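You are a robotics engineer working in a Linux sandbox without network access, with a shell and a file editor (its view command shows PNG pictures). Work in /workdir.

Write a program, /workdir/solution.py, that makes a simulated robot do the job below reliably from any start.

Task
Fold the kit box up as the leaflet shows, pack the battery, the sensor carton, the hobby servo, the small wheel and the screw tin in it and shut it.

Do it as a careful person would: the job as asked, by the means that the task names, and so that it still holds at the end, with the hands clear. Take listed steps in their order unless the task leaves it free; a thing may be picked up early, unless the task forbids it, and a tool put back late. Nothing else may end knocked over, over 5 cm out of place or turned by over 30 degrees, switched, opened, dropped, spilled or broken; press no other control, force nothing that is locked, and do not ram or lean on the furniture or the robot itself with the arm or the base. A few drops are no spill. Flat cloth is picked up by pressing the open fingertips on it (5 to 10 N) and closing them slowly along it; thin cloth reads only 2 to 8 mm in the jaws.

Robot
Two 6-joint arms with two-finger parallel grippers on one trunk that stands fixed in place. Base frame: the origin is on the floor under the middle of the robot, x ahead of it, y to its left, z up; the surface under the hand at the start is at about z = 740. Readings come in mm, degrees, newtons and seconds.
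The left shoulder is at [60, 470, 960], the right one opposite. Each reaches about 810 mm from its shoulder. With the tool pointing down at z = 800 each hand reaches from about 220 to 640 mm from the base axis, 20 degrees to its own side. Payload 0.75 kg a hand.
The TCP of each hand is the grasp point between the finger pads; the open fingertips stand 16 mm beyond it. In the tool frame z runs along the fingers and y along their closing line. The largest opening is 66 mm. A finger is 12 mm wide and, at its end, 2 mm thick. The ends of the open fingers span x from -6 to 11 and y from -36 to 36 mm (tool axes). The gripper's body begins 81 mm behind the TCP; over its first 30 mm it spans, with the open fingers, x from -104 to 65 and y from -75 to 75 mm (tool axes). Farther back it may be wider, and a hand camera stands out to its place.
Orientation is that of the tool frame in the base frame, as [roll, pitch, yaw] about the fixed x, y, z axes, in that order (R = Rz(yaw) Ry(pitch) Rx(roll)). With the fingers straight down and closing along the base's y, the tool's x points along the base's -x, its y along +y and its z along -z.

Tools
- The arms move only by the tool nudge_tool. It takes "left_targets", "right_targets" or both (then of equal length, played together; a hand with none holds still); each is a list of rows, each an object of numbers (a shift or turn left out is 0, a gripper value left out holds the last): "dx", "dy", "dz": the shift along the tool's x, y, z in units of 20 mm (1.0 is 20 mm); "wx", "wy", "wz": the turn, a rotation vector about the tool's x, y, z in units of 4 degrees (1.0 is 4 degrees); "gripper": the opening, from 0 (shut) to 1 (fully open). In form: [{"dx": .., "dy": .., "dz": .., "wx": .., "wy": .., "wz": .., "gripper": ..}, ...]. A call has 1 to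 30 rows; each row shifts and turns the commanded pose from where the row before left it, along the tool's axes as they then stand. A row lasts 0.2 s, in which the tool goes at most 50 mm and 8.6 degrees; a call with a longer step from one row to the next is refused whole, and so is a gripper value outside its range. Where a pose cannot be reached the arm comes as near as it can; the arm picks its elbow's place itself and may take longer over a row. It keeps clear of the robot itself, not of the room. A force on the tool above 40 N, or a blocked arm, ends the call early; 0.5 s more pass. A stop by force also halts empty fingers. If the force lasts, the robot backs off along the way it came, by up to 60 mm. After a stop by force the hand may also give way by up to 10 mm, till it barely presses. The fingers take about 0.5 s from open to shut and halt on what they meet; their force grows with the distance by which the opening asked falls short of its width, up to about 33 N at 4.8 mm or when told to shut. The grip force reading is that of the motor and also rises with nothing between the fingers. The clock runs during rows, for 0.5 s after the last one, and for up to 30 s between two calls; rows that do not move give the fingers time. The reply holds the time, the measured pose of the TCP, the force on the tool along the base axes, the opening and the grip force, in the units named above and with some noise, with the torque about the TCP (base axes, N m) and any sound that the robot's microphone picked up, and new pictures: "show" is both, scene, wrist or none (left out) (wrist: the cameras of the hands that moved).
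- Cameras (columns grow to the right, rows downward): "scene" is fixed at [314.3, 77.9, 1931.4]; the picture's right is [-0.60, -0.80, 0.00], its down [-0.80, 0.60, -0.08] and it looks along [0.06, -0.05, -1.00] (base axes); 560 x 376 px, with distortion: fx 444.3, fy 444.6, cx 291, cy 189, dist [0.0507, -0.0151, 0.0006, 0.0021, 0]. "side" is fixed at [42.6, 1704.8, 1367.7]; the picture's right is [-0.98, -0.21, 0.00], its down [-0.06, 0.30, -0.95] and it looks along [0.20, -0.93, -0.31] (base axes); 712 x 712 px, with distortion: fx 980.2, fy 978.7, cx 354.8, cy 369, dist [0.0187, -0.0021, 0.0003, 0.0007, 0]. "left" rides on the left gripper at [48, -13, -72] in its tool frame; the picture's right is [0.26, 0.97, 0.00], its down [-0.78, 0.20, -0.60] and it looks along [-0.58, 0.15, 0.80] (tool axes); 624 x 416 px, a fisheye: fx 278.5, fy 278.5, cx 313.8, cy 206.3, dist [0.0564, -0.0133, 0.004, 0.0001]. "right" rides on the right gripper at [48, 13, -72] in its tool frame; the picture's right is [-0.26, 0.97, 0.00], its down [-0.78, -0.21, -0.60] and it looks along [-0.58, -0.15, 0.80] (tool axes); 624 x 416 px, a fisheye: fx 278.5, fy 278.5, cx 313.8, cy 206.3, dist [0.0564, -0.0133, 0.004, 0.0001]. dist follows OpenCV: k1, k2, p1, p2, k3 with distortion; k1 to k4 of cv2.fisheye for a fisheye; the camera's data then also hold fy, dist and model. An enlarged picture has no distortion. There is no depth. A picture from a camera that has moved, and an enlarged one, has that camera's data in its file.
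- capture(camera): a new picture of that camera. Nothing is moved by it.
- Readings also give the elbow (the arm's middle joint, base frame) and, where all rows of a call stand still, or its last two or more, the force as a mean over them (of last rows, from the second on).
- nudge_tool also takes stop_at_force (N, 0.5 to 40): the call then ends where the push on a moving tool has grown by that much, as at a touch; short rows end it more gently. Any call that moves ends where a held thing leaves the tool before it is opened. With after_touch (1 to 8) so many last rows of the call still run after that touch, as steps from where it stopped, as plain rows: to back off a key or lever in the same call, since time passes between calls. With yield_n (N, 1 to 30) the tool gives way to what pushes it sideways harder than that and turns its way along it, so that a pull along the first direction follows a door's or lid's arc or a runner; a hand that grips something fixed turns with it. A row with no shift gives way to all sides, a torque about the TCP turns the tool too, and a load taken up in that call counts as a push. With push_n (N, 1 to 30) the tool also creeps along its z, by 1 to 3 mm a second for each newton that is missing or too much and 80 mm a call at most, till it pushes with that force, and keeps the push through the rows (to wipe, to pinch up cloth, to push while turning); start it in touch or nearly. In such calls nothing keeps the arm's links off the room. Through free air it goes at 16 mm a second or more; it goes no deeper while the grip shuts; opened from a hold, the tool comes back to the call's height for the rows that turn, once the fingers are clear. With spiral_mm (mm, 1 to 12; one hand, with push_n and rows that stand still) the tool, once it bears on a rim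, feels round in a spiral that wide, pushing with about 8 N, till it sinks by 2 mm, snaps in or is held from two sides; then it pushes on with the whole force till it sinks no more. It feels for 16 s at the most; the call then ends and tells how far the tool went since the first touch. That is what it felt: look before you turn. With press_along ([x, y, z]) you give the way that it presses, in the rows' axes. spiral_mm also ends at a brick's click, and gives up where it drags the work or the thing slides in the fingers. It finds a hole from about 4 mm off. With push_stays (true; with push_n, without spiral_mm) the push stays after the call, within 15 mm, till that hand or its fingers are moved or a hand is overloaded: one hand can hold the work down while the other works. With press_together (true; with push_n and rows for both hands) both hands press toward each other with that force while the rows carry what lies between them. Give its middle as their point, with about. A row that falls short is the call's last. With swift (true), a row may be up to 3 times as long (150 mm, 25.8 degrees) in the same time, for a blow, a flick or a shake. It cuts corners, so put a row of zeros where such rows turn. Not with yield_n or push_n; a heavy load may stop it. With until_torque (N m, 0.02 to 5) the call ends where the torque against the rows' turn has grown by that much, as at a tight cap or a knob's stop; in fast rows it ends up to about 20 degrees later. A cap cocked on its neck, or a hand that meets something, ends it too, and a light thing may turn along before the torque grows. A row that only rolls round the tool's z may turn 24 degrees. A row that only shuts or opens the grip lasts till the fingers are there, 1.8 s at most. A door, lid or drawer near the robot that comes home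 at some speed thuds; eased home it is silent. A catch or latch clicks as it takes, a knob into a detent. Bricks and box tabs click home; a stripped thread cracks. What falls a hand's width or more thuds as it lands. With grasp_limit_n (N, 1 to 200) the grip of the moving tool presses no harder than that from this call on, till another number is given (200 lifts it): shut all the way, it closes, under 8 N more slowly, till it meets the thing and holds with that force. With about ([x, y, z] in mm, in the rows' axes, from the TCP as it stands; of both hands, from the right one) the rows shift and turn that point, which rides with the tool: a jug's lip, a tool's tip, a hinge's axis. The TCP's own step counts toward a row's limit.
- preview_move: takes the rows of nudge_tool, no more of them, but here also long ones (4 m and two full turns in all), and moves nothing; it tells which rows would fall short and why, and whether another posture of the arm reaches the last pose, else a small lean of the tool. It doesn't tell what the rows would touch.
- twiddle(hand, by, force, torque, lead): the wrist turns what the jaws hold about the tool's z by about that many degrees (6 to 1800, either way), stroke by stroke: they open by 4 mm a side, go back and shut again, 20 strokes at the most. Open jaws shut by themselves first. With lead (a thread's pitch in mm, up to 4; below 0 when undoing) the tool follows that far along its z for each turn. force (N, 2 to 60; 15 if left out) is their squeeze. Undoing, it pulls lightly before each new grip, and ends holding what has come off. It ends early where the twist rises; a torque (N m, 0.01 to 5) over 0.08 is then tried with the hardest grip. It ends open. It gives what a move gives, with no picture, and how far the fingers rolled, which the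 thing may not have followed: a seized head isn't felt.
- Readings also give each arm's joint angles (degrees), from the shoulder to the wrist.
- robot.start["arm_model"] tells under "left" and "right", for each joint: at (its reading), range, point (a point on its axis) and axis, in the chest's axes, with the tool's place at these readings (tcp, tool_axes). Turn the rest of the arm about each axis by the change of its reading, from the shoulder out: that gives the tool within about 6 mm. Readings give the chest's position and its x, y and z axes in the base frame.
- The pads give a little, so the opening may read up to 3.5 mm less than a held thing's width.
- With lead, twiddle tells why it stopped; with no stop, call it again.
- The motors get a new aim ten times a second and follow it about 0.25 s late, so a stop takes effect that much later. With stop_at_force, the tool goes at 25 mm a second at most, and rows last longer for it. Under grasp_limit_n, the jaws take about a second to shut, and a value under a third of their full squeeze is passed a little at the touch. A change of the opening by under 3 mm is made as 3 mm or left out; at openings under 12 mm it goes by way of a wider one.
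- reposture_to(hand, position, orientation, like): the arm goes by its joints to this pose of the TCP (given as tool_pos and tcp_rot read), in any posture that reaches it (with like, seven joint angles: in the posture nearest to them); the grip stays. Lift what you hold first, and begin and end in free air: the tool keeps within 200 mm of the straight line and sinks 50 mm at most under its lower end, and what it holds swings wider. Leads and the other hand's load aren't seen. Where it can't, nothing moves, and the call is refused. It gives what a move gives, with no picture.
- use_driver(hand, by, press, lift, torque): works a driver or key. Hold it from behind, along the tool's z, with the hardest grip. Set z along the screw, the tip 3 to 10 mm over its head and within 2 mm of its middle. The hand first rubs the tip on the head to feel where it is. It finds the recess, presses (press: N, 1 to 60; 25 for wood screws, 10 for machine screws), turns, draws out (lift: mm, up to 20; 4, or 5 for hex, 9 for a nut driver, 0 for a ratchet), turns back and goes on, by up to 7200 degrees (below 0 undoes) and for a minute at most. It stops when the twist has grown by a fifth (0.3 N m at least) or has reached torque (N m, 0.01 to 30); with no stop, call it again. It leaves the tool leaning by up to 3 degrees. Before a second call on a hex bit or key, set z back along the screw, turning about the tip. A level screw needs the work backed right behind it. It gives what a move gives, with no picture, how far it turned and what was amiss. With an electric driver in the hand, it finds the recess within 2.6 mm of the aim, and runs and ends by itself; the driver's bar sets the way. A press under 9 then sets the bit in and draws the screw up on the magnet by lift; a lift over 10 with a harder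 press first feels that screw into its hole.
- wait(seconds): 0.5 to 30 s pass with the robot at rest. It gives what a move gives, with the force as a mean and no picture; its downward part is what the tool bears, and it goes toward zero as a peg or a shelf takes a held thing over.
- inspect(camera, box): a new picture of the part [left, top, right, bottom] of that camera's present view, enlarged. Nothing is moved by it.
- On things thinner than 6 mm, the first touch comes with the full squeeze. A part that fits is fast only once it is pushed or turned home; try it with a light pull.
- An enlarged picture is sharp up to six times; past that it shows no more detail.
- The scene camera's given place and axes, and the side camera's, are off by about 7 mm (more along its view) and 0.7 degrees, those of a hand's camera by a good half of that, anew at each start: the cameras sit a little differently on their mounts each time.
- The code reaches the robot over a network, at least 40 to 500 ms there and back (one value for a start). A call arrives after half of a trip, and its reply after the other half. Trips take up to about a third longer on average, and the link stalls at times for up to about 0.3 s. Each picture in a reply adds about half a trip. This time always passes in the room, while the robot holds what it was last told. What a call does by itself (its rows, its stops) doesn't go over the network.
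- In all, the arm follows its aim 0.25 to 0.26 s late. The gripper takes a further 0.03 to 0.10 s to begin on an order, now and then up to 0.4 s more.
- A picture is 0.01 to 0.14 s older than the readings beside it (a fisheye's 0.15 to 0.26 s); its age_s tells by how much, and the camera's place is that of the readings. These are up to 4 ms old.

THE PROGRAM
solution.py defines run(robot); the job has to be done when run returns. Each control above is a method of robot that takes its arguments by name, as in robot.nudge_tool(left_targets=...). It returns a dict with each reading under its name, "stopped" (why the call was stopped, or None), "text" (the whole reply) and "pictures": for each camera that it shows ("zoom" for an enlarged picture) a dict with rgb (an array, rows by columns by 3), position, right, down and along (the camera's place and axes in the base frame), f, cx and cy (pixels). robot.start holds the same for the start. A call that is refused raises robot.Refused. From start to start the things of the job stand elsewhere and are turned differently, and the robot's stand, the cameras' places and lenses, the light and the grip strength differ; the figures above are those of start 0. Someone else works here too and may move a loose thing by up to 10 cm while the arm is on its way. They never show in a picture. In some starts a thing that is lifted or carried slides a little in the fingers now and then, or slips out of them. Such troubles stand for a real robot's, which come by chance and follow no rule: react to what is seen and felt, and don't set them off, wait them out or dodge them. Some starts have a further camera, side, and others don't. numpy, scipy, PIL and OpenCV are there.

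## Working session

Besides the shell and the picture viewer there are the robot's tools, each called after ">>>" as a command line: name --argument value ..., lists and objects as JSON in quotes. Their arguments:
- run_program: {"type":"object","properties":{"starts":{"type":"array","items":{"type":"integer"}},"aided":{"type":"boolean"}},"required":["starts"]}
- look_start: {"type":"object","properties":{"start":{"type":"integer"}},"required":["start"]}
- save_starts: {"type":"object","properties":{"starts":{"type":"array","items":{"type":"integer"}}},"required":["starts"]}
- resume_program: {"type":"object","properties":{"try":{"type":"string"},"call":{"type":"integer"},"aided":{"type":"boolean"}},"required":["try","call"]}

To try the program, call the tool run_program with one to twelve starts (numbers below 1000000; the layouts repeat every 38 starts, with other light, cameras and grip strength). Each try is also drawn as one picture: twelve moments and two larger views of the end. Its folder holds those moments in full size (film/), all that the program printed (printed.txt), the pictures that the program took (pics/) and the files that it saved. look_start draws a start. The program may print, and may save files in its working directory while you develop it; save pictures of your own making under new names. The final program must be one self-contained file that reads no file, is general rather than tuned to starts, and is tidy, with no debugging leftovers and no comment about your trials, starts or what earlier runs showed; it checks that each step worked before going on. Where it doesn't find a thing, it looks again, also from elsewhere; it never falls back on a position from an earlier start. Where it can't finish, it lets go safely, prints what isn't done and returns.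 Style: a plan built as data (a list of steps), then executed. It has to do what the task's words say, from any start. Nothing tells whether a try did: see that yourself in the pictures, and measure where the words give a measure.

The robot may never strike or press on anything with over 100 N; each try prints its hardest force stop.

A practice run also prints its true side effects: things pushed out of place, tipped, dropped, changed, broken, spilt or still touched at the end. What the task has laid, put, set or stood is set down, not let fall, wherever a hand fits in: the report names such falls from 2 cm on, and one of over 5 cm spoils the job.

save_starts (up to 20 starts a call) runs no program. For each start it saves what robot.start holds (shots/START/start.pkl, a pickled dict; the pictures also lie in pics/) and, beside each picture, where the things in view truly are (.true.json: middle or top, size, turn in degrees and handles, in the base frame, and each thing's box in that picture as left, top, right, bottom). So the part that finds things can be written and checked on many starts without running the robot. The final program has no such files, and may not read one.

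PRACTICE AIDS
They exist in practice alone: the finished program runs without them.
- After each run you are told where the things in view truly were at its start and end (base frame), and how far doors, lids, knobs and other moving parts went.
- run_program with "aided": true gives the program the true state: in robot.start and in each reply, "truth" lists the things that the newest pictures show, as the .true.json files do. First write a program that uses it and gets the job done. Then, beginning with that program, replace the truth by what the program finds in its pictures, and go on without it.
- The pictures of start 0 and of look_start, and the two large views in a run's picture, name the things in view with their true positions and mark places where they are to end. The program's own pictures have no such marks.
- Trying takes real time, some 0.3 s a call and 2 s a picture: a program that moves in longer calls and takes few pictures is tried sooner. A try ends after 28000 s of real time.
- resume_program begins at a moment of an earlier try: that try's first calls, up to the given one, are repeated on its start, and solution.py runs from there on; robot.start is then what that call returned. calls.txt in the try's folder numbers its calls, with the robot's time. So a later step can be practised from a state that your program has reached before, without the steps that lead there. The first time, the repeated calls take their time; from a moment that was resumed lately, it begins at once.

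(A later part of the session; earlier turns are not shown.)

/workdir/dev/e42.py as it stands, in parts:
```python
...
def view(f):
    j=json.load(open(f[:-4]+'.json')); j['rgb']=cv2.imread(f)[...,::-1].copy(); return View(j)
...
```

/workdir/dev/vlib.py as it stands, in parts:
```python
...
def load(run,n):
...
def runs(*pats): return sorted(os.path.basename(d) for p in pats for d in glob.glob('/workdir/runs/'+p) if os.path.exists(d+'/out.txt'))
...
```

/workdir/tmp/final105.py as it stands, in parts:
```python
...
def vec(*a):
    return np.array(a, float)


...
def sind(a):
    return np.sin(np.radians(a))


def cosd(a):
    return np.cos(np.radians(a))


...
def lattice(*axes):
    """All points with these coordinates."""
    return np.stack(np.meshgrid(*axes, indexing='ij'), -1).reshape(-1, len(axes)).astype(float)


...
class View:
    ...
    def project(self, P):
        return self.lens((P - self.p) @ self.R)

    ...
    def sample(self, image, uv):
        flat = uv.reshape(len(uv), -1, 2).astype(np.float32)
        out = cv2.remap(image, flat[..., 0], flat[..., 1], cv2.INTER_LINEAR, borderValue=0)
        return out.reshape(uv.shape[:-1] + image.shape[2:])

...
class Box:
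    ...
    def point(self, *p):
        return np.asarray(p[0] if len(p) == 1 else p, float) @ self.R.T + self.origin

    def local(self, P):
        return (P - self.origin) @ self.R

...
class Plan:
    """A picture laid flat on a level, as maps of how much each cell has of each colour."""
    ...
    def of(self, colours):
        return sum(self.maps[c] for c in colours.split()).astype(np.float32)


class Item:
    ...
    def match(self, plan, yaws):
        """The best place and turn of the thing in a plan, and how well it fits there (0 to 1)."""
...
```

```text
truly, at the start (base frame, mm): kit box middle [373.0, 34.0, 741.0], turned 168.0 degrees; battery middle [309.0, 475.0, 749.0], turned -81.0 degrees; kit box inside top [372.0, 32.0, 743.0], turned 168.0 degrees; sensor carton middle [578.0, 318.0, 750.0], turned 172.0 degrees; hobby servo middle [338.0, 389.0, 750.0], turned -110.0 degrees; small wheel middle [364.0, -425.0, 750.0], turned -38.0 degrees; screw tin middle [546.0, -292.0, 750.0], turned 117.0 degrees; kit box back wall middle [347.0, -87.0, 741.0], turned to -0.0 degrees (shut 90.0, open 0.0); kit box inner wall middle [411.0, 212.0, 741.0], turned to -0.0 degrees (shut 90.0, open 0.0); kit box lid middle [323.0, -202.0, 741.0], turned to 0.0 degrees (shut 90.0, open 0.0); kit box wall top middle [404.0, 184.0, 741.0], turned to -0.0 degrees (shut 90.0, open 0.0); kit box right back ear middle [232.0, -62.0, 741.0], turned to 0.0 degrees (shut 90.0, open 0.0); kit box left back ear middle [463.0, -110.0, 741.0], turned to 0.0 degrees (shut 90.0, open 0.0); kit box front wall middle [398.0, 154.0, 741.0], turned to -0.0 degrees (shut 90.0, open 0.0); kit box right lid wing middle [216.0, -183.0, 741.0], turned to 0.0 degrees (shut 90.0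, open 0.0); kit box left lid wing middle [428.0, -228.0, 741.0], turned to 0.0 degrees (shut 90.0, open 0.0)
truly, at the end (base frame, mm): kit box middle [409.0, 39.0, 741.0], turned 179.0 degrees; battery middle [378.0, 33.0, 752.0], turned -1.0 degrees; kit box inside top [409.0, 37.0, 743.0], turned 179.0 degrees; sensor carton middle [442.0, 79.0, 753.0], turned 90.0 degrees; hobby servo middle [368.0, 83.0, 753.0], turned -180.0 degrees; small wheel middle [441.0, -11.0, 753.0], turned 42.0 degrees; screw tin middle [373.0, -25.0, 753.0], turned -173.0 degrees; kit box wall top middle [410.0, 132.0, 795.0], turned to 83.8 degrees (shut 90.0, open 0.0); kit box front wall middle [410.0, 136.0, 768.0], turned to 89.5 degrees (shut 90.0, open 0.0); kit box inner wall middle [410.0, 128.0, 769.0], turned to 95.4 degrees (shut 90.0, open 0.0); kit box lid flap middle [410.0, 124.0, 766.0], turned to 85.6 degrees (shut 90.0, open 0.0); kit box right front ear middle [348.0, 133.0, 767.0], turned to 89.6 degrees (shut 90.0, open 0.0); kit box left front ear middle [471.0, 131.0, 767.0], turned to 89.6 degrees (shut 90.0, open 0.0); kit box lid middle [409.0, 32.0, 791.0], turned to 94.2 degrees (shut 90.0, open 0.0); kit box right lid wing middle [326.0, 35.0, 771.0], turned to 102.1 degrees (shut 90.0, open 0.0); kit box left lid wing middle [492.0, 34.0, 770.0], turned to 99.8 degrees (shut 90.0, open 0.0)
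truly, parts that move: kit box back wall turns from 90 (shut) to 0 (open) degrees: -0 at the start, -0.2 to 90.5 on the way, 87.8 at the end; kit box inner wall turns from 90 (shut) to 0 (open) degrees: -0 at the start, -0 to 108.3 on the way, 95.4 at the end; kit box lid turns from 90 (shut) to 0 (open) degrees: 0 at the start, -2.6 to 94.2 on the way, 94.2 at the end; kit box wall top turns from 90 (shut) to 0 (open) degrees: -0 at the start, -0.9 to 96 on the way, 83.8 at the end; kit box right back ear turns from 90 (shut) to 0 (open) degrees: 0 at the start, -74.8 to 157.8 on the way, 90 at the end; kit box left back ear turns from 90 (shut) to 0 (open) degrees: 0 at the start, -75.3 to 151.8 on the way, 89.5 at the end; kit box front wall turns from 90 (shut) to 0 (open) degrees: -0 at the start, -0.2 to 90.5 on the way, 89.5 at the end; kit box right lid wing turns from 90 (shut) to 0 (open) degrees: 0 at the start, 0 to 172 on the way, 102.1 at the end
Trouble trying to pack the screw tin: the screw tin is not properly in the fingers
The box is folded, packed and shut.

start 230: the program ran to its end; ended at 1240 s after 428 calls; force stops 0; side effects: kit screws was dropped, not set down; screw tin was let fall 8 cm into its place; picture: runs/105_start230/film.png
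truly, at the start (base frame, mm): kit box middle [428.0, 11.0, 741.0], turned -176.0 degrees; battery middle [359.0, 315.0, 749.0], turned -76.0 degrees; kit box inside top [428.0, 9.0, 743.0], turned -176.0 degrees; sensor carton middle [464.0, 290.0, 750.0], turned -102.0 degrees; hobby servo middle [284.0, 198.0, 750.0], turned -166.0 degrees; small wheel middle [283.0, -407.0, 750.0], turned 140.0 degrees; screw tin middle [374.0, -395.0, 750.0], turned 94.0 degrees; kit box inner wall middle [415.0, 193.0, 741.0], turned to -0.0 degrees (shut 90.0, open 0.0); kit box wall top middle [417.0, 163.0, 741.0], turned to -0.0 degrees (shut 90.0, open 0.0); kit box front wall middle [419.0, 134.0, 741.0], turned to -0.0 degrees (shut 90.0, open 0.0); kit box right front ear middle [302.0, 125.0, 741.0], turned to -0.0 degrees (shut 90.0, open 0.0); kit box left front ear middle [537.0, 141.0, 741.0], turned to -0.0 degrees (shut 90.0, open 0.0); kit box right side middle [310.0, 3.0, 741.0], turned to 0.0 degrees (shut 90.0, open 0.0); kit box right back ear middle [318.0, -120.0, 741.0], turned to 0.0 degrees (shut 90.0, open 0.0); kit box left side middle [546.0, 19.0, 741.0], turned to 0.0 degrees (shut 90.0, open 0.0); kit box right lid wing middle [337.0, -241.0, 741.0], turned to 0.0 degrees (shut 90.0, open 0.0)
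truly, at the end (base frame, mm): kit box middle [407.0, 23.0, 741.0], turned 179.0 degrees; battery middle [379.0, 18.0, 752.0], turned -1.0 degrees; kit box inside top [407.0, 22.0, 743.0], turned 179.0 degrees; sensor carton middle [445.0, 65.0, 753.0], turned -91.0 degrees; hobby servo middle [372.0, 71.0, 753.0], turned 179.0 degrees; small wheel middle [443.0, -30.0, 753.0], turned -146.0 degrees; screw tin middle [386.0, -266.0, 753.0], turned -108.0 degrees; kit box wall top middle [409.0, 117.0, 795.0], turned to 81.9 degrees (shut 90.0, open 0.0); kit box front wall middle [409.0, 120.0, 768.0], turned to 89.5 degrees (shut 90.0, open 0.0); kit box inner wall middle [409.0, 113.0, 769.0], turned to 97.3 degrees (shut 90.0, open 0.0); kit box right front ear middle [348.0, 118.0, 767.0], turned to 89.6 degrees (shut 90.0, open 0.0); kit box right lid wing middle [317.0, -220.0, 762.0], turned to 95.6 degrees (shut 90.0, open 0.0); kit box left lid wing middle [486.0, -223.0, 762.0], turned to 98.7 degrees (shut 90.0, open 0.0); kit box left front ear middle [471.0, 115.0, 768.0], turned to 89.6 degrees (shut 90.0, open 0.0); kit box lid middle [402.0, -218.0, 741.0], turned to -0.0 degrees (shut 90.0, open 0.0); kit box lid flap middle [400.0, -320.0, 761.0], turned to 59.7 degrees (shut 90.0, open 0.0)
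truly, parts that move: kit box inner wall turns from 90 (shut) to 0 (open) degrees: -0 at the start, -0 to 100.3 on the way, 97.3 at the end; kit box wall top turns from 90 (shut) to 0 (open) degrees: -0 at the start, -0.1 to 95.7 on the way, 81.9 at the end; kit box front wall turns from 90 (shut) to 0 (open) degrees: -0 at the start, -0.2 to 90.5 on the way, 89.5 at the end; kit box right front ear turns from 90 (shut) to 0 (open) degrees: -0 at the start, -74.1 to 152.5 on the way, 89.6 at the end; kit box left front ear turns from 90 (shut) to 0 (open) degrees: -0 at the start, -74.9 to 150.5 on the way, 89.6 at the end; kit box right side turns from 90 (shut) to 0 (open) degrees: 0 at the start, 0 to 159.6 on the way, 91.3 at the end; kit box right back ear turns from 90 (shut) to 0 (open) degrees: 0 at the start, -74.1 to 156.2 on the way, 90.5 at the end; kit box left side turns from 90 (shut) to 0 (open) degrees: 0 at the start, 0 to 159.9 on the way, 89.5 at the end
Trouble trying to pack the screw tin: stopped in row 13 (right hand): the held thing left the tool; the commanded pose is now the measured one
Trouble trying to pack the screw tin: the screw tin is not in sight
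Trouble trying to pack the screw tin: the screw tin is not in sight
Trouble trying to pack the screw tin: the screw tin is not in sight
Trouble trying to pack the screw tin: the screw tin is not in sight
Trouble trying to pack the screw tin: the screw tin is not in sight
Trouble trying to pack the screw tin: the screw tin is not in sight
Not done: pack the screw tin; see that the wings still stand; slide the box back if it was pushed; shut the lid

start 231: the program ran to its end; ended at 966 s after 292 calls; force stops 1, the hardest at 40 N; side effects: none; picture: runs/105_start231/film.png
truly, at the start (base frame, mm): kit box middle [486.0, 12.0, 741.0], turned -167.0 degrees; battery middle [362.0, 390.0, 749.0], turned 179.0 degrees; kit box inside top [487.0, 10.0, 743.0], turned -167.0 degrees; sensor carton middle [636.0, 255.0, 750.0], turned 59.0 degrees; hobby servo middle [553.0, 316.0, 750.0], turned 107.0 degrees; small wheel middle [549.0, -454.0, 750.0], turned 15.0 degrees; screw tin middle [426.0, -387.0, 750.0], turned -75.0 degrees; kit box right back ear middle [400.0, -135.0, 741.0], turned to 0.0 degrees (shut 90.0, open 0.0); kit box right side middle [371.0, -16.0, 741.0], turned to 0.0 degrees (shut 90.0, open 0.0); kit box inner wall middle [444.0, 189.0, 741.0], turned to -0.0 degrees (shut 90.0, open 0.0); kit box wall top middle [451.0, 161.0, 741.0], turned to -0.0 degrees (shut 90.0, open 0.0); kit box right front ear middle [343.0, 104.0, 741.0], turned to -0.0 degrees (shut 90.0, open 0.0); kit box front wall middle [458.0, 132.0, 741.0], turned to -0.0 degrees (shut 90.0, open 0.0); kit box right lid wing middle [438.0, -252.0, 741.0], turned to 0.0 degrees (shut 90.0, open 0.0); kit box back wall middle [515.0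, -108.0, 741.0], turned to -0.0 degrees (shut 90.0, open 0.0); kit box lid middle [542.0, -223.0, 741.0], turned to 0.0 degrees (shut 90.0, open 0.0)
truly, at the end (base frame, mm): kit box middle [419.0, 45.0, 741.0], turned 177.0 degrees; battery middle [388.0, 45.0, 752.0], turned 178.0 degrees; kit box inside top [418.0, 44.0, 743.0], turned 177.0 degrees; sensor carton middle [455.0, 90.0, 753.0], turned -93.0 degrees; hobby servo middle [382.0, 96.0, 753.0], turned -2.0 degrees; small wheel middle [449.0, -2.0, 753.0], turned 100.0 degrees; screw tin middle [377.0, -13.0, 753.0], turned -59.0 degrees; kit box wall top middle [423.0, 139.0, 795.0], turned to 83.5 degrees (shut 90.0, open 0.0); kit box front wall middle [423.0, 142.0, 768.0], turned to 89.5 degrees (shut 90.0, open 0.0); kit box lid flap middle [422.0, 130.0, 775.0], turned to 88.0 degrees (shut 90.0, open 0.0); kit box inner wall middle [423.0, 135.0, 769.0], turned to 95.6 degrees (shut 90.0, open 0.0); kit box left front ear middle [484.0, 136.0, 767.0], turned to 89.6 degrees (shut 90.0, open 0.0); kit box right front ear middle [361.0, 141.0, 768.0], turned to 89.6 degrees (shut 90.0, open 0.0); kit box lid middle [418.0, 38.0, 796.0], turned to 91.7 degrees (shut 90.0, open 0.0); kit box left lid wing middle [503.0, 38.0, 775.0], turned to 96.1 degrees (shut 90.0, open 0.0); kit box left side middle [509.0, 41.0, 768.0], turned to 91.2 degrees (shut 90.0, open 0.0)
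truly, parts that move: kit box right back ear turns from 90 (shut) to 0 (open) degrees: 0 at the start, -73.4 to 158.9 on the way, 89.8 at the end; kit box right side turns from 90 (shut) to 0 (open) degrees: 0 at the start, 0 to 159.4 on the way, 90.3 at the end; kit box inner wall turns from 90 (shut) to 0 (open) degrees: -0 at the start, -0 to 110.1 on the way, 95.6 at the end; kit box wall top turns from 90 (shut) to 0 (open) degrees: -0 at the start, -0.1 to 96.7 on the way, 83.5 at the end; kit box right front ear turns from 90 (shut) to 0 (open) degrees: -0 at the start, -73.5 to 153.3 on the way, 89.6 at the end; kit box front wall turns from 90 (shut) to 0 (open) degrees: -0 at the start, -0.1 to 90.5 on the way, 89.5 at the end; kit box right lid wing turns from 90 (shut) to 0 (open) degrees: 0 at the start, 0 to 160.5 on the way, 94.2 at the end; kit box back wall turns from 90 (shut) to 0 (open) degrees: -0 at the start, -1.1 to 90.5 on the way, 87.6 at the end
The box is folded, packed and shut.

start 232: the program ran to its end; ended at 1024 s after 310 calls; force stops 0; side effects: none; picture: runs/105_start232/film.png
truly, at the start (base frame, mm): kit box middle [440.0, 23.0, 741.0], turned -165.0 degrees; battery middle [399.0, 322.0, 749.0], turned 169.0 degrees; kit box inside top [441.0, 21.0, 743.0], turned -165.0 degrees; sensor carton middle [635.0, 277.0, 750.0], turned 82.0 degrees; hobby servo middle [523.0, 360.0, 750.0], turned -159.0 degrees; small wheel middle [310.0, -393.0, 750.0], turned 103.0 degrees; screw tin middle [403.0, -504.0, 750.0], turned -69.0 degrees; kit box right back ear middle [358.0, -126.0, 741.0], turned to 0.0 degrees (shut 90.0, open 0.0); kit box right lid wing middle [400.0, -242.0, 741.0],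 turned to 0.0 degrees (shut 90.0, open 0.0); kit box back wall middle [472.0, -96.0, 741.0], turned to -0.0 degrees (shut 90.0, open 0.0); kit box inner wall middle [392.0, 199.0, 741.0], turned to -0.0 degrees (shut 90.0, open 0.0); kit box wall top middle [400.0, 171.0, 741.0], turned to -0.0 degrees (shut 90.0, open 0.0); kit box lid middle [503.0, -210.0, 741.0], turned to 0.0 degrees (shut 90.0, open 0.0); kit box front wall middle [408.0, 142.0, 741.0], turned to -0.0 degrees (shut 90.0, open 0.0); kit box right side middle [326.0, -8.0, 741.0], turned to 0.0 degrees (shut 90.0, open 0.0); kit box right front ear middle [294.0, 110.0, 741.0], turned to -0.0 degrees (shut 90.0, open 0.0)
truly, at the end (base frame, mm): kit box middle [407.0, 23.0, 741.0], turned 179.0 degrees; battery middle [379.0, 16.0, 752.0], turned 179.0 degrees; kit box inside top [407.0, 22.0, 743.0], turned 179.0 degrees; sensor carton middle [445.0, 66.0, 753.0], turned 90.0 degrees; hobby servo middle [371.0, 71.0, 753.0], turned 180.0 degrees; small wheel middle [443.0, -29.0, 753.0], turned 175.0 degrees; screw tin middle [372.0, -36.0, 753.0], turned 26.0 degrees; kit box wall top middle [408.0, 117.0, 794.0], turned to 94.0 degrees (shut 90.0, open 0.0); kit box front wall middle [408.0, 120.0, 768.0], turned to 89.5 degrees (shut 90.0, open 0.0); kit box inner wall middle [408.0, 113.0, 768.0], turned to 85.2 degrees (shut 90.0, open 0.0); kit box lid flap middle [408.0, 109.0, 767.0], turned to 85.9 degrees (shut 90.0, open 0.0); kit box right front ear middle [347.0, 117.0, 767.0], turned to 89.6 degrees (shut 90.0, open 0.0); kit box left front ear middle [470.0, 116.0, 768.0], turned to 89.6 degrees (shut 90.0, open 0.0); kit box lid middle [407.0, 16.0, 792.0], turned to 93.8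 degrees (shut 90.0, open 0.0); kit box right lid wing middle [324.0, 20.0, 771.0], turned to 99.2 degrees (shut 90.0, open 0.0); kit box right side middle [316.0, 24.0, 768.0], turned to 91.1 degrees (shut 90.0, open 0.0)
truly, parts that move: kit box right back ear turns from 90 (shut) to 0 (open) degrees: 0 at the start, -74.4 to 157.4 on the way, 89.8 at the end; kit box right lid wing turns from 90 (shut) to 0 (open) degrees: 0 at the start, 0 to 167.1 on the way, 99.2 at the end; kit box back wall turns from 90 (shut) to 0 (open) degrees: -0 at the start, -0.2 to 90.5 on the way, 87.8 at the end; kit box inner wall turns from 90 (shut) to 0 (open) degrees: -0 at the start, -0 to 99.6 on the way, 85.2 at the end; kit box wall top turns from 90 (shut) to 0 (open) degrees: -0 at the start, -0.1 to 96.7 on the way, 94 at the end; kit box lid turns from 90 (shut) to 0 (open) degrees: 0 at the start, -2.9 to 93.8 on the way, 93.8 at the end; kit box front wall turns from 90 (shut) to 0 (open) degrees: -0 at the start, -0.1 to 90.5 on the way, 89.5 at the end; kit box right side turns from 90 (shut) to 0 (open) degrees: 0 at the start, 0 to 159.7 on the way, 91.1 at the end
The box is folded, packed and shut.

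start 233: the program ran to its end; ended at 1026 s after 302 calls; force stops 0; side effects: none; picture: runs/105_start233/film.png
truly, at the start (base frame, mm): kit box middle [346.0, 77.0, 741.0], turned 158.0 degrees; battery middle [372.0, 367.0, 749.0], turned -161.0 degrees; kit box inside top [345.0, 75.0, 743.0], turned 158.0 degrees; sensor carton middle [466.0, 323.0, 750.0], turned -7.0 degrees; hobby servo middle [284.0, 376.0, 750.0], turned 99.0 degrees; small wheel middle [291.0, -413.0, 750.0], turned -26.0 degrees; screw tin middle [449.0, -484.0, 750.0], turned 152.0 degrees; kit box back wall middle [301.0, -38.0, 741.0], turned to -0.0 degrees (shut 90.0, open 0.0); kit box left back ear middle [411.0, -80.0, 741.0], turned to 0.0 degrees (shut 90.0, open 0.0); kit box lid middle [257.0, -148.0, 741.0], turned to 0.0 degrees (shut 90.0, open 0.0); kit box left lid wing middle [357.0, -190.0, 741.0], turned to 0.0 degrees (shut 90.0, open 0.0); kit box left side middle [456.0, 34.0, 741.0], turned to 0.0 degrees (shut 90.0, open 0.0); kit box right back ear middle [191.0, 6.0, 741.0], turned to 0.0 degrees (shut 90.0, open 0.0); kit box right lid wing middle [156.0, -111.0, 741.0], turned to 0.0 degrees (shut 90.0, open 0.0); kit box lid flap middle [216.0, -253.0, 741.0], turned to 0.0 degrees (shut 90.0, open 0.0); kit box right side middle [236.0, 120.0, 741.0], turned to 0.0 degrees (shut 90.0, open 0.0)
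truly, at the end (base frame, mm): kit box middle [418.0, 32.0, 741.0], turned 178.0 degrees; battery middle [389.0, 28.0, 752.0], turned 178.0 degrees; kit box inside top [418.0, 31.0, 743.0], turned 178.0 degrees; sensor carton middle [455.0, 71.0, 753.0], turned -91.0 degrees; hobby servo middle [381.0, 80.0, 753.0], turned -1.0 degrees; small wheel middle [452.0, -20.0, 753.0], turned 48.0 degrees; screw tin middle [383.0, -25.0, 753.0], turned -118.0 degrees; kit box wall top middle [422.0, 126.0, 795.0], turned to 81.0 degrees (shut 90.0, open 0.0); kit box front wall middle [422.0, 129.0, 768.0], turned to 89.5 degrees (shut 90.0, open 0.0); kit box inner wall middle [422.0, 122.0, 769.0], turned to 98.2 degrees (shut 90.0, open 0.0); kit box lid flap middle [422.0, 117.0, 766.0], turned to 85.7 degrees (shut 90.0, open 0.0); kit box right front ear middle [360.0, 128.0, 767.0], turned to 89.6 degrees (shut 90.0, open 0.0); kit box left front ear middle [484.0, 123.0, 768.0], turned to 89.6 degrees (shut 90.0, open 0.0); kit box lid middle [418.0, 25.0, 791.0], turned to 94.2 degrees (shut 90.0, open 0.0); kit box right side middle [327.0, 36.0, 768.0], turned to 91.2 degrees (shut 90.0, open 0.0); kit box left lid wing middle [502.0, 25.0, 770.0], turned to 98.6 degrees (shut 90.0, open 0.0)
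truly, parts that move: kit box back wall turns from 90 (shut) to 0 (open) degrees: -0 at the start, -0.2 to 90.5 on the way, 87.8 at the end; kit box left back ear turns from 90 (shut) to 0 (open) degrees: 0 at the start, -75.5 to 155.3 on the way, 89.8 at the end; kit box lid turns from 90 (shut) to 0 (open) degrees: 0 at the start, -0.2 to 94.2 on the way, 94.2 at the end; kit box left lid wing turns from 90 (shut) to 0 (open) degrees: 0 at the start, 0 to 165.9 on the way, 98.6 at the end; kit box left side turns from 90 (shut) to 0 (open) degrees: 0 at the start, 0 to 160.1 on the way, 89.9 at the end; kit box right back ear turns from 90 (shut) to 0 (open) degrees: 0 at the start, -72.9 to 156.3 on the way, 90 at the end; kit box right lid wing turns from 90 (shut) to 0 (open) degrees: 0 at the start, 0 to 162.8 on the way, 96.5 at the end; kit box lid flap turns from 90 (shut) to 0 (open) degrees: 0 at the start, 0 to 124.5 on the way, 85.7 at the end
Trouble trying to pack the hobby servo: the hobby servo is not properly in the fingers
The box is folded, packed and shut.

start 234: the program ran to its end; ended at 1136 s after 348 calls; force stops 0; side effects: none; picture: runs/105_start234/film.png
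truly, at the start (base frame, mm): kit box middle [407.0, 154.0, 741.0], turned -166.0 degrees; battery middle [252.0, 477.0, 749.0], turned -61.0 degrees; kit box inside top [407.0, 152.0, 743.0], turned -166.0 degrees; sensor carton middle [481.0, 454.0, 750.0], turned 81.0 degrees; hobby servo middle [307.0, 605.0, 750.0], turned -71.0 degrees; small wheel middle [272.0, -225.0, 750.0], turned -156.0 degrees; screw tin middle [451.0, -281.0, 750.0], turned 73.0 degrees; kit box right back ear middle [322.0, 6.0, 741.0], turned to 0.0 degrees (shut 90.0, open 0.0); kit box back wall middle [436.0, 34.0, 741.0], turned to -0.0 degrees (shut 90.0, open 0.0); kit box right lid wing middle [361.0, -110.0, 741.0], turned to 0.0 degrees (shut 90.0, open 0.0); kit box right side middle [292.0, 125.0, 741.0], turned to 0.0 degrees (shut 90.0, open 0.0); kit box lid middle [465.0, -81.0, 741.0], turned to 0.0 degrees (shut 90.0, open 0.0); kit box left back ear middle [551.0, 63.0, 741.0], turned to 0.0 degrees (shut 90.0, open 0.0); kit box inner wall middle [363.0, 331.0, 741.0], turned to -0.0 degrees (shut 90.0, open 0.0); kit box left lid wing middle [570.0, -58.0, 741.0], turned to 0.0 degrees (shut 90.0, open 0.0); kit box wall top middle [370.0, 302.0, 741.0], turned to -0.0 degrees (shut 90.0, open 0.0)
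truly, at the end (base frame, mm): kit box middle [396.0, 34.0, 741.0], turned 177.0 degrees; battery middle [369.0, 33.0, 752.0], turned -2.0 degrees; kit box inside top [396.0, 33.0, 743.0], turned 177.0 degrees; sensor carton middle [435.0, 78.0, 753.0], turned -92.0 degrees; hobby servo middle [363.0, 86.0, 753.0], turned 177.0 degrees; small wheel middle [427.0, -14.0, 753.0], turned -117.0 degrees; screw tin middle [356.0, -21.0, 753.0], turned 146.0 degrees; kit box wall top middle [400.0, 128.0, 795.0], turned to 84.0 degrees (shut 90.0, open 0.0); kit box front wall middle [400.0, 131.0, 768.0], turned to 89.5 degrees (shut 90.0, open 0.0); kit box inner wall middle [400.0, 124.0, 769.0], turned to 95.2 degrees (shut 90.0, open 0.0); kit box lid flap middle [400.0, 120.0, 766.0], turned to 85.9 degrees (shut 90.0, open 0.0); kit box right front ear middle [339.0, 131.0, 767.0], turned to 89.6 degrees (shut 90.0, open 0.0); kit box left front ear middle [462.0, 125.0, 767.0], turned to 89.6 degrees (shut 90.0, open 0.0); kit box lid middle [395.0, 28.0, 791.0], turned to 94.0 degrees (shut 90.0, open 0.0); kit box right lid wing middle [311.0, 35.0, 770.0], turned to 95.7 degrees (shut 90.0, open 0.0); kit box right side middle [305.0, 39.0, 768.0], turned to 91.1 degrees (shut 90.0, open 0.0)
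truly, parts that move: kit box right back ear turns from 90 (shut) to 0 (open) degrees: 0 at the start, -74.9 to 160.7 on the way, 93.1 at the end; kit box back wall turns from 90 (shut) to 0 (open) degrees: -0 at the start, -0.9 to 90.5 on the way, 88 at the end; kit box right lid wing turns from 90 (shut) to 0 (open) degrees: 0 at the start, 0 to 161.8 on the way, 95.7 at the end; kit box right side turns from 90 (shut) to 0 (open) degrees: 0 at the start, 0 to 159.9 on the way, 91.1 at the end; kit box lid turns from 90 (shut) to 0 (open) degrees: 0 at the start, -2.7 to 94 on the way, 94 at the end; kit box left back ear turns from 90 (shut) to 0 (open) degrees: 0 at the start, -74 to 154.2 on the way, 90 at the end; kit box inner wall turns from 90 (shut) to 0 (open) degrees: -0 at the start, -0 to 106.2 on the way, 95.2 at the end; kit box left lid wing turns from 90 (shut) to 0 (open) degrees: 0 at the start, 0 to 171.4 on the way, 100.9 at the end
The box is folded, packed and shut.
```

```bash
cd /workdir; ls runs/105_start230; ls runs/105_start230/pics | grep png | tail -130 | tr '\n' ' '; grep -n "left the tool" runs/105_start230/calls.txt | cut -c1-200; sed -n '268,300p' runs/105_start230/calls.txt | cut -c1-160
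```

```text
calls.txt
film
film.png
pics
printed.txt
solution.py
349_right.png 350_left.png 350_right.png 351_left.png 351_right.png 352_left.png 352_right.png 353_right.png 354_right.png 357_scene.png 358_right.png 359_right.png 360_right.png 363_scene.png 364_left.png 364_right.png 365_left.png 365_right.png 366_left.png 366_right.png 367_left.png 367_right.png 370_scene.png 371_right.png 372_right.png 375_scene.png 376_left.png 376_right.png 377_left.png 377_right.png 378_left.png 378_right.png 379_left.png 379_right.png 380_right.png 381_right.png 384_scene.png 385_right.png 386_right.png 387_right.png 390_scene.png 391_left.png 391_right.png 392_left.png 392_right.png 393_left.png 393_right.png 394_left.png 394_right.png 397_scene.png 398_right.png 399_right.png 402_scene.png 403_left.png 403_right.png 404_left.png 404_right.png 405_left.png 405_right.png 406_left.png 406_right.png 407_right.png 408_right.png 411_scene.png 412_right.png 413_right.png 414_right.png 417_scene.png 418_left.png 418_right.png 419_left.png 419_right.png 420_left.png 420_right.png 421_left.png 421_right.png 424_scene.png 425_right.png 426_right.png 429_scene.png 430_left.png 430_right.png 431_left.png 431_right.png 432_left.png 432_right.png 433_left.png 433_right.png 434_right.png 435_right.png 438_scene.png 439_right.png 440_right.png 441_right.png 444_scene.png 445_left.png 445_right.png 446_left.png 446_right.png 447_left.png 447_right.png 448_left.png 448_right.png 451_scene.png 452_right.png 453_right.png 456_scene.png 457_left.png 457_right.png 458_left.png 458_right.png 459_left.png 459_right.png 460_left.png 460_right.png 461_right.png 462_right.png 465_scene.png 466_right.png 467_right.png 468_right.png 471_scene.png 472_left.png 472_right.png 473_left.png 473_right.png 474_left.png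 474_right.png 475_left.png 475_right.png 268 801.6 s reposture_to
269 801.7 s capture
270 806.6 s nudge_tool
271 809.8 s nudge_tool
272 811.0 s reposture_to
273 814.6 s reposture_to
274 814.6 s capture
275 818.5 s nudge_tool
276 821.7 s nudge_tool
277 826.4 s nudge_tool
278 829.2 s nudge_tool
279 831.4 s nudge_tool
280 834.7 s nudge_tool
281 837.4 s reposture_to
282 841.1 s reposture_to
283 841.2 s capture
284 846.2 s nudge_tool
285 848.1 s nudge_tool
286 851.3 s nudge_tool
287 852.6 s reposture_to
288 856.1 s reposture_to
289 856.2 s capture
290 860.1 s nudge_tool
291 863.2 s nudge_tool
292 867.9 s nudge_tool
293 870.7 s nudge_tool
294 873.5 s reposture_to
295 875.8 s reposture_to
296 875.9 s capture
297 880.8 s nudge_tool
298 884.1 s nudge_tool
299 885.3 s reposture_to
300 888.9 s reposture_to
```

```bash
cd /workdir; cat dev/mont.py; cd runs/105_start230/pics; ls | grep png | sed -n '125,175p' | tr '\n' ' '; cd /workdir; python3 dev/mont.py 3 520 runs/105_start230/pics/{353_right,354_right,357_scene,358_right,359_right,360_right}.png
```

```text
import sys,glob,os
from PIL import Image, ImageDraw
def mont(files,out,cols=3,w=560,labels=None):
    ims=[f if not isinstance(f,str) else Image.open(f).convert('RGB') for f in files]
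    ims=[i.resize((w,int(i.height*w/i.width)),Image.LANCZOS) for i in ims]
    h=max(i.height for i in ims); rows=(len(ims)+cols-1)//cols
    W=Image.new('RGB',(w*cols,h*rows))
    d=ImageDraw.Draw(W)
    for j,i in enumerate(ims):
        W.paste(i,(w*(j%cols),h*(j//cols)))
        t=labels[j] if labels else (os.path.basename(files[j]) if isinstance(files[j],str) else str(j))
        d.text((w*(j%cols)+3,h*(j//cols)+2),t,fill=(255,255,0))
    W.save(out)
if __name__=='__main__':
    cols=int(sys.argv[1]); w=int(sys.argv[2]); mont(sys.argv[3:],'/workdir/tmp/a.png',cols,w)
324_left.png 324_right.png 325_left.png 325_right.png 326_right.png 327_right.png 330_scene.png 331_right.png 332_right.png 333_right.png 336_scene.png 337_left.png 337_right.png 338_left.png 338_right.png 339_left.png 339_right.png 340_left.png 340_right.png 343_scene.png 344_right.png 345_right.png 348_scene.png 349_left.png 349_right.png 350_left.png 350_right.png 351_left.png 351_right.png 352_left.png 352_right.png 353_right.png 354_right.png 357_scene.png 358_right.png 359_right.png 360_right.png 363_scene.png 364_left.png 364_right.png 365_left.png 365_right.png 366_left.png 366_right.png 367_left.png 367_right.png 370_scene.png 371_right.png 372_right.png 375_scene.png 376_left.png 
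```

View /workdir/tmp/a.png

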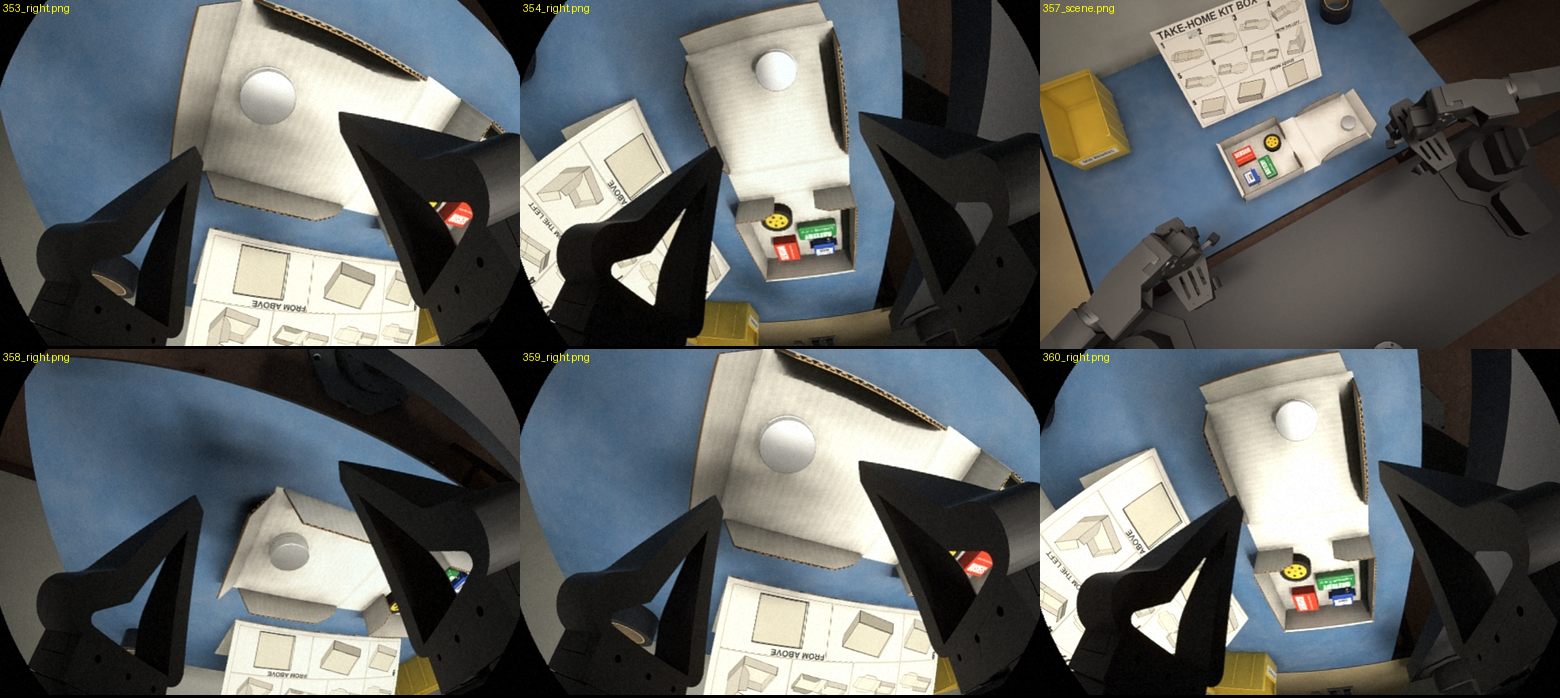

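```bash
cd /workdir; cat src/c_cam.py | sed -n 1,110p; grep -c "sight screw tin" runs/*/out.txt | awk -F: '$2>0' | wc -l
```

```text
# ---------------------------------------------------------------- pictures

class View:
    """One picture with its lens and its place; p and R may be replaced by better values."""

    def __init__(self, pic):
        self.p = np.array(pic['position'], float)
        self.R = nearest_rotation(np.column_stack([pic['right'], pic['down'], pic['along']]))
        self.f, self.c = vec(pic['f'], pic.get('fy', pic['f'])), vec(pic['cx'], pic['cy'])
        self.model, self.k = pic.get('model'), pic.get('dist')
        self.rgb = cv2.GaussianBlur(pic['rgb'].astype(np.float32), (0, 0), .7)
        self.size = vec(*pic['rgb'].shape[1::-1])
        red, blue = self.rgb[..., 0], self.rgb[..., 2]
        self.red, self.blueness = red.copy(), (blue - red) / (blue + red + 20)
        dark = (self.rgb.max(2) < .18 * np.percentile(red, 97)) & (blue < 1.25 * red + 4)
        dark = cv2.morphologyEx(dark.astype(np.float32), cv2.MORPH_OPEN, np.ones((9, 9)))
        self.hidden = cv2.dilate(dark, np.ones((11, 11)))
        self.void = self.board = self.bare = None
        self.arm = None
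        self.table_hue, self.table_level = self.table_colour()

    def table_colour(self):
        """Hue and brightness of the blue table, as logarithms."""
        xs, ys = np.meshgrid(np.arange(250, 700, 12.), np.arange(-560, 560, 12.))
        P = np.c_[xs.ravel(), ys.ravel(), np.full(xs.size, TABLE)]
        uv = self.project(P)
        log = np.log(self.sample(self.rgb, uv)[self.inside(uv) & (unit(P - self.p) @ self.R[:, 2] > .3)] + 6)
        if len(log) < 20:
            return vec(-.23, .27), 4.
        blue = log[:, 2] - log[:, 0]
        log = log[blue >= np.percentile(blue, 92) - .2]
        return np.median(log[:, ::2] - log[:, 1:2], 0), np.median(log[:, 1])

    def lens(self, Q):
        """Pixels of points given in the camera's axes."""
        k = self.k
        if self.model == 'fisheye':
            r = np.hypot(Q[..., 0], Q[..., 1]) + 1e-9
            t = np.arctan2(r, Q[..., 2])
            m = Q[..., :2] * (t * np.polyval([k[3], k[2], k[1], k[0], 1], t * t) / r)[..., None]
        else:
            m = Q[..., :2] / np.maximum(Q[..., 2:], 1e-6)
            if self.model:
                x, y = m[..., 0], m[..., 1]
                r2 = np.minimum(x * x + y * y, 2)
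                g = np.polyval([k[4], k[1], k[0], 1], r2)
                m = np.stack([x * g + 2 * k[2] * x * y + k[3] * (r2 + 2 * x * x),
                              y * g + 2 * k[3] * x * y + k[2] * (r2 + 2 * y * y)], -1)
        return m * self.f + self.c

    def project(self, P):
        return self.lens((P - self.p) @ self.R)

    def rays(self, uv):
        uv = np.array(uv, float).reshape(-1, 2)
        m = (uv - self.c) / self.f
        if self.model == 'fisheye':
            d, k = np.linalg.norm(m, axis=1) + 1e-9, self.k
            t = d
            for _ in range(8):
                t = d / np.polyval([k[3], k[2], k[1], k[0], 1], t * t)
            return np.c_[m * (np.sin(t) / d)[:, None], np.cos(t)] @ self.R.T
        Q = np.c_[m, np.ones(len(m))]
        for _ in range(6):
            Q[:, :2] += (uv - self.lens(Q)) / self.f
        return unit(Q) @ self.R.T

    def on_level(self, uv, z):
        d = self.rays(uv)
        return self.p + d * ((z - self.p[2]) / np.minimum(d[:, 2], -1e-3))[:, None]

    def inside(self, uv, rim=3):
        return np.all((uv > rim) & (uv < self.size - 1 - rim), axis=-1)

    def clear(self, uv):
        return self.inside(uv) & (self.sample(self.hidden, uv) < .5)

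    def sample(self, image, uv):
        flat = uv.reshape(len(uv), -1, 2).astype(np.float32)
        out = cv2.remap(image, flat[..., 0], flat[..., 1], cv2.INTER_LINEAR, borderValue=0)
        return out.reshape(uv.shape[:-1] + image.shape[2:])

    def ride_on(self, arm, edge=-np.inf, stand=None):
        """Notes the arm's state and the camera's given place in the tool's axes; edge: the x of the table's edge."""
        tcp, R = arm.reading
        self.arm, self.q, self.width = arm, arm.q.copy(), arm.width
        self.seat = R.T @ (self.p - tcp) - TIP, R.T @ self.R
        self.place()
        self.note_ground(edge, stand)
        return self

    def note_ground(self, edge, stand):
        """Where the room beyond the table's edge, the white leaflet or the bare table lies behind the card."""
        columns, rows = (np.arange(3.5, n, 8) for n in self.size)
        x, y, _ = self.on_level(lattice(columns, rows), TABLE).T
        self.void, on_table = (cv2.resize(np.float32(where).reshape(len(columns), -1).T, self.hidden.shape[::-1])
                               for where in (x < edge, (x > edge) & (x < 850) & (np.abs(y) < 560)))
        self.hidden *= self.void < .1
        self.hide_fingers()
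        self.board = np.zeros_like(self.void)
        if stand is not None:
            rim = np.vstack([np.linspace(stand[i], stand[j], 20) for i, j in ((0, 1), (1, 3), (3, 2), (2, 0))])
            rim = rim[unit(rim - self.p) @ self.R[:, 2] > -.5]
            if len(rim) > 2:
                cv2.fillPoly(self.board, [np.int32(self.project(rim))], 1)
        blue = self.blueness / (self.table_hue[1] - self.table_hue[0])
        self.bare = np.float32(np.clip(10 * blue - 1.8, self.board - 1, 1) * (1 - self.hidden) * on_table)

    def hide_fingers(self):
19
```

```bash
cd /workdir; cat > dev/e43.py <<'EOF'
# outline of the tin on the card
import sys; sys.path.insert(0,'/workdir/dev')
from vlib import *
def cases():
    out=[]
    for run in runs('0[6-9]*','1*'):
        for l in open(f'/workdir/runs/{run}/out.txt'):
            m=re.match(r'(\d+)  sight (screw tin|battery|hobby servo|small wheel|sensor carton) (True|False)',l)
            if m and os.path.exists(f'/workdir/runs/{run}/v{int(m[1]):03d}.pkl'): out.append((run,int(m[1]),m[2]))
    return out
if __name__=='__main__':
    res=[]
    for run,n,name in cases():
        try: box,v,T,_=load(run,n)
        except Exception as e: continue
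        if 'screw tin' not in T: continue
        t=vec(*T['screw tin']['centre']); q=box.local(t); on=abs(q[0])<95 and -95<q[1]<340 and t[2]>751.5
        fresh=pickle.load(open(f'/workdir/runs/{run}/v{n:03d}.pkl','rb'))[4]
        res.append((run,n,name,on,'screw tin' in fresh,t,T['screw tin'].get('tilt')))
    pickle.dump(res,open('tmp/tincases.pkl','wb'))
    print(len(res), sum(r[3] and r[4] for r in res), sum(r[3] and r[4] and r[6]>150 for r in res if r[6] is not None))
EOF
OMP_NUM_THREADS=1 python3 dev/e43.py
```

```text
448 105 0
```

```bash
cd /workdir; cat > dev/e44.py <<'EOF'
import sys; sys.path.insert(0,'/workdir/dev')
from vlib import *
from e42 import view
def disc(v, mid, reach=85, r=23.5, level=23, t=.012, k=2.5):
    plan=Plan(v, mid[:2]-reach-26, mid[:2]+reach+26, 1., level)
    log=np.log(v.sample(v.rgb, v.project(plan.grid))+6)
    tones=cv2.GaussianBlur(np.dstack([log[...,1], k*(log[...,2]-log[...,0])]),(0,0),1.)
    gx,gy=np.gradient(tones,axis=(0,1)); score=0
    for a in range(0,360,10):
        across=np.linalg.norm(gx*cosd(a)+gy*sind(a),axis=-1); along=np.linalg.norm(gy*cosd(a)-gx*sind(a),axis=-1)
        score=score+np.roll(np.clip((across-along)/t,0,1),(-round(r*cosd(a)),-round(r*sind(a))),(0,1))/36
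    score=score*cv2.blur(plan.of('grey'),(31,31))
    score=score[26:-26,26:-26]; i=np.unravel_index(score.argmax(),score.shape)
    return plan.grid[26:-26,26:-26][i][:2],score[i]
if __name__=='__main__':
    P=dict(eval(sys.argv[1])) if len(sys.argv)>1 else {}
    out=[]
    for f in sorted(glob.glob('runs/105_start230/pics/3[5-8]*.png')):
        at,s=disc(view(f),vec(400,-240),**P); out.append('%s %s %.2f'%(f[-13:-4],at,s))
    print(' | '.join(out))
    pos,neg=[],[]
    for run,n,name,on,fresh,t,tilt in pickle.load(open('tmp/tincases.pkl','rb'))[::2]:
        box,v,T,_=load(run,n)
        for m in box.point(lattice((0,),(0,130,260),(0,))):
            if np.linalg.norm((m-v.p)[:2])>260: continue
            at,s=disc(v,m,**P); e=np.linalg.norm(at-t[:2]); there=np.abs(t-m)[:2].max()<80
            if there and on and fresh: pos.append((s,e,run,n,name))
            elif e>15: neg.append((s,run,n,at))
    pos.sort(); neg.sort(key=lambda x:-x[0])
    print(len(pos),'pos',' '.join('%.2f/%d'%p[:2] for p in pos)); print([p[2:] for p in pos[:8]])
    print(len(neg),'neg',['%.2f %s %d %s'%p for p in neg[:8]])
EOF
OMP_NUM_THREADS=1 python3 dev/e44.py
```

```text
/350_left [ 315. -325.] 0.00 | 350_right [ 379. -258.] 0.99 | /351_left [ 453. -293.] 0.71 | 351_right [ 385. -251.] 0.76 | /352_left [ 367. -209.] 0.62 | 352_right [ 382. -253.] 0.99 | 353_right [ 382. -260.] 0.99 | 354_right [ 379. -260.] 0.98 | 357_scene [ 387. -276.] 0.99 | 358_right [ 381. -264.] 0.97 | 359_right [ 384. -260.] 0.97 | 360_right [ 376. -257.] 0.96 | 363_scene [ 387. -276.] 0.99 | /364_left [ 484. -156.] 0.50 | 364_right [ 386. -253.] 0.99 | /365_left [ 315. -325.] 0.00 | 365_right [ 382. -258.] 0.99 | /366_left [ 419. -272.] 0.79 | 366_right [ 388. -251.] 0.78 | /367_left [ 368. -213.] 0.61 | 367_right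 [ 382. -253.] 0.99 | 370_scene [ 387. -276.] 0.99 | 371_right [ 385. -260.] 0.98 | 372_right [ 376. -258.] 0.95 | 375_scene [ 387. -276.] 0.99 | /376_left [ 484. -156.] 0.49 | 376_right [ 386. -252.] 0.98 | /377_left [ 315. -325.] 0.00 | 377_right [ 382. -258.] 0.99 | /378_left [ 453. -295.] 0.75 | 378_right [ 385. -250.] 0.76 | /379_left [ 374. -229.] 0.57 | 379_right [ 383. -252.] 0.99 | 380_right [ 383. -260.] 0.99 | 381_right [ 376. -257.] 0.97 | 384_scene [ 387. -276.] 0.99 | 385_right [ 382. -263.] 0.96 | 386_right [ 383. -261.] 0.99 | 387_right [ 376. -257.] 0.98
33 pos 0.00/171 0.72/20 0.99/0 0.99/5 0.99/4 0.99/5 1.00/2 1.00/3 1.00/3 1.00/3 1.00/2 1.00/2 1.00/4 1.00/3 1.00/3 1.00/4 1.00/3 1.00/2 1.00/3 1.00/7 1.00/7 1.00/3 1.00/3 1.00/2 1.00/2 1.00/0 1.00/5 1.00/5 1.00/1 1.00/3 1.00/1 1.00/2 1.00/2
[('104_start116', 267, 'small wheel'), ('102_start116', 385, 'small wheel'), ('104_start116', 256, 'screw tin'), ('085_start121', 258, 'screw tin'), ('089_start116', 441, 'screw tin'), ('085_start121', 258, 'screw tin'), ('104_start116', 256, 'screw tin'), ('089_start116', 335, 'screw tin')]
236 neg ['0.85 090_start116 249 [356.9  88.8]', '0.83 085_start132 195 [452.6  62.3]', '0.82 090_start116 234 [453.8  -1.4]', '0.81 085_start132 230 [ 380.7 -236.2]', '0.78 089_start116 372 [401.3  78.1]', '0.78 089_start116 349 [400.   74.1]', '0.78 101_start116 262 [ 487.1 -270.2]', '0.78 085_start124 213 [447.8   8.5]']
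```

```bash
cd /workdir; sed -i 's/\[::2\]:/:/' dev/e44.py; (OMP_NUM_THREADS=1 python3 dev/e44.py "dict(t=.02)" > tmp/g0.txt & OMP_NUM_THREADS=1 python3 dev/e44.py "dict(t=.035)" > tmp/g1.txt; wait); cat tmp/g0.txt tmp/g1.txt | sed 's/\/3[0-9]*_left[^|]*|//g' | cut -c1-900
```

```text
 350_right [ 380. -258.] 0.97 |  351_right [ 387. -249.] 0.72 |  352_right [ 382. -252.] 0.99 | 353_right [ 383. -260.] 0.96 | 354_right [ 376. -257.] 0.95 | 357_scene [ 387. -276.] 0.90 | 358_right [ 382. -264.] 0.94 | 359_right [ 384. -260.] 0.93 | 360_right [ 376. -258.] 0.94 | 363_scene [ 387. -276.] 0.91 |  364_right [ 386. -253.] 0.97 |  365_right [ 381. -258.] 0.99 |  366_right [ 388. -251.] 0.74 |  367_right [ 381. -252.] 0.98 | 370_scene [ 388. -276.] 0.91 | 371_right [ 385. -260.] 0.94 | 372_right [ 376. -258.] 0.92 | 375_scene [ 388. -276.] 0.91 |  376_right [ 386. -253.] 0.95 |  377_right [ 382. -258.] 0.98 |  378_right [ 385. -251.] 0.72 |  379_right [ 381. -251.] 0.99 | 380_right [ 383. -260.] 0.97 | 381_right [ 379. -260.] 0.94 | 384_scene [ 387. -276.] 0.91 | 385_right [ 382. -264.] 0.93 | 386_right [ 384. -259.] 0.95 | 387_right [ 376. -258.] 0.97
64 pos 0.00/171 0.60/3 0.60/119 0.60/51 0.67/36 0.68/24 0.71/95 0.72/182 0.91/6 0.94/6 0.94/5 0.95/6 0.97/5 0.97/2 0.97/0 0.97/3 0.98/3 0.98/7 0.98/5 0.98/0 0.98/3 0.98/3 0.98/2 0.99/2 0.99/6 0.99/3 0.99/2 0.99/2 0.99/3 0.99/4 0.99/1 0.99/3 0.99/4 0.99/3 0.99/7 0.99/2 1.00/3 1.00/4 1.00/3 1.00/4 1.00/4 1.00/4 1.00/4 1.00/2 1.00/4 1.00/3 1.00/4 1.00/4 1.00/4 1.00/3 1.00/3 1.00/3 1.00/1 1.00/1 1.00/2 1.00/2 1.00/3 1.00/3 1.00/0 1.00/0 1.00/3 1.00/3 1.00/3 1.00/2
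[('104_start116', 267, 'small wheel'), ('102_start116', 329, 'small wheel'), ('102_start116', 361, 'small wheel'), ('102_start116', 353, 'small wheel'), ('102_start116', 337, 'small wheel'), ('102_start116', 385, 'small wheel'), ('102_start116', 384, 'small wheel'), ('102_start116', 345, 'small wheel')]
457 neg ['0.99 101_start116 274 [370.8 -35.8]', '0.99 101_start116 274 [370.  -35.8]', '0.80 090_start116 249 [356.9  88.8]', '0.80 085_start127 298 [ 386.3 -279.1]', '0.78 085_start128 206 [350.2 -67.3]', '0.77 100_start116 259 [332.4 -80.4]', '0.76 085_start132 230 [ 380.7 -236.2]', '0.76 089_start116 327 [490.2 -50.6]']bash: 21194 Killed                     OMP_NUM_THREADS=1 python3 dev/e44.py "dict(t=.035)" > tmp/g1.txt
```

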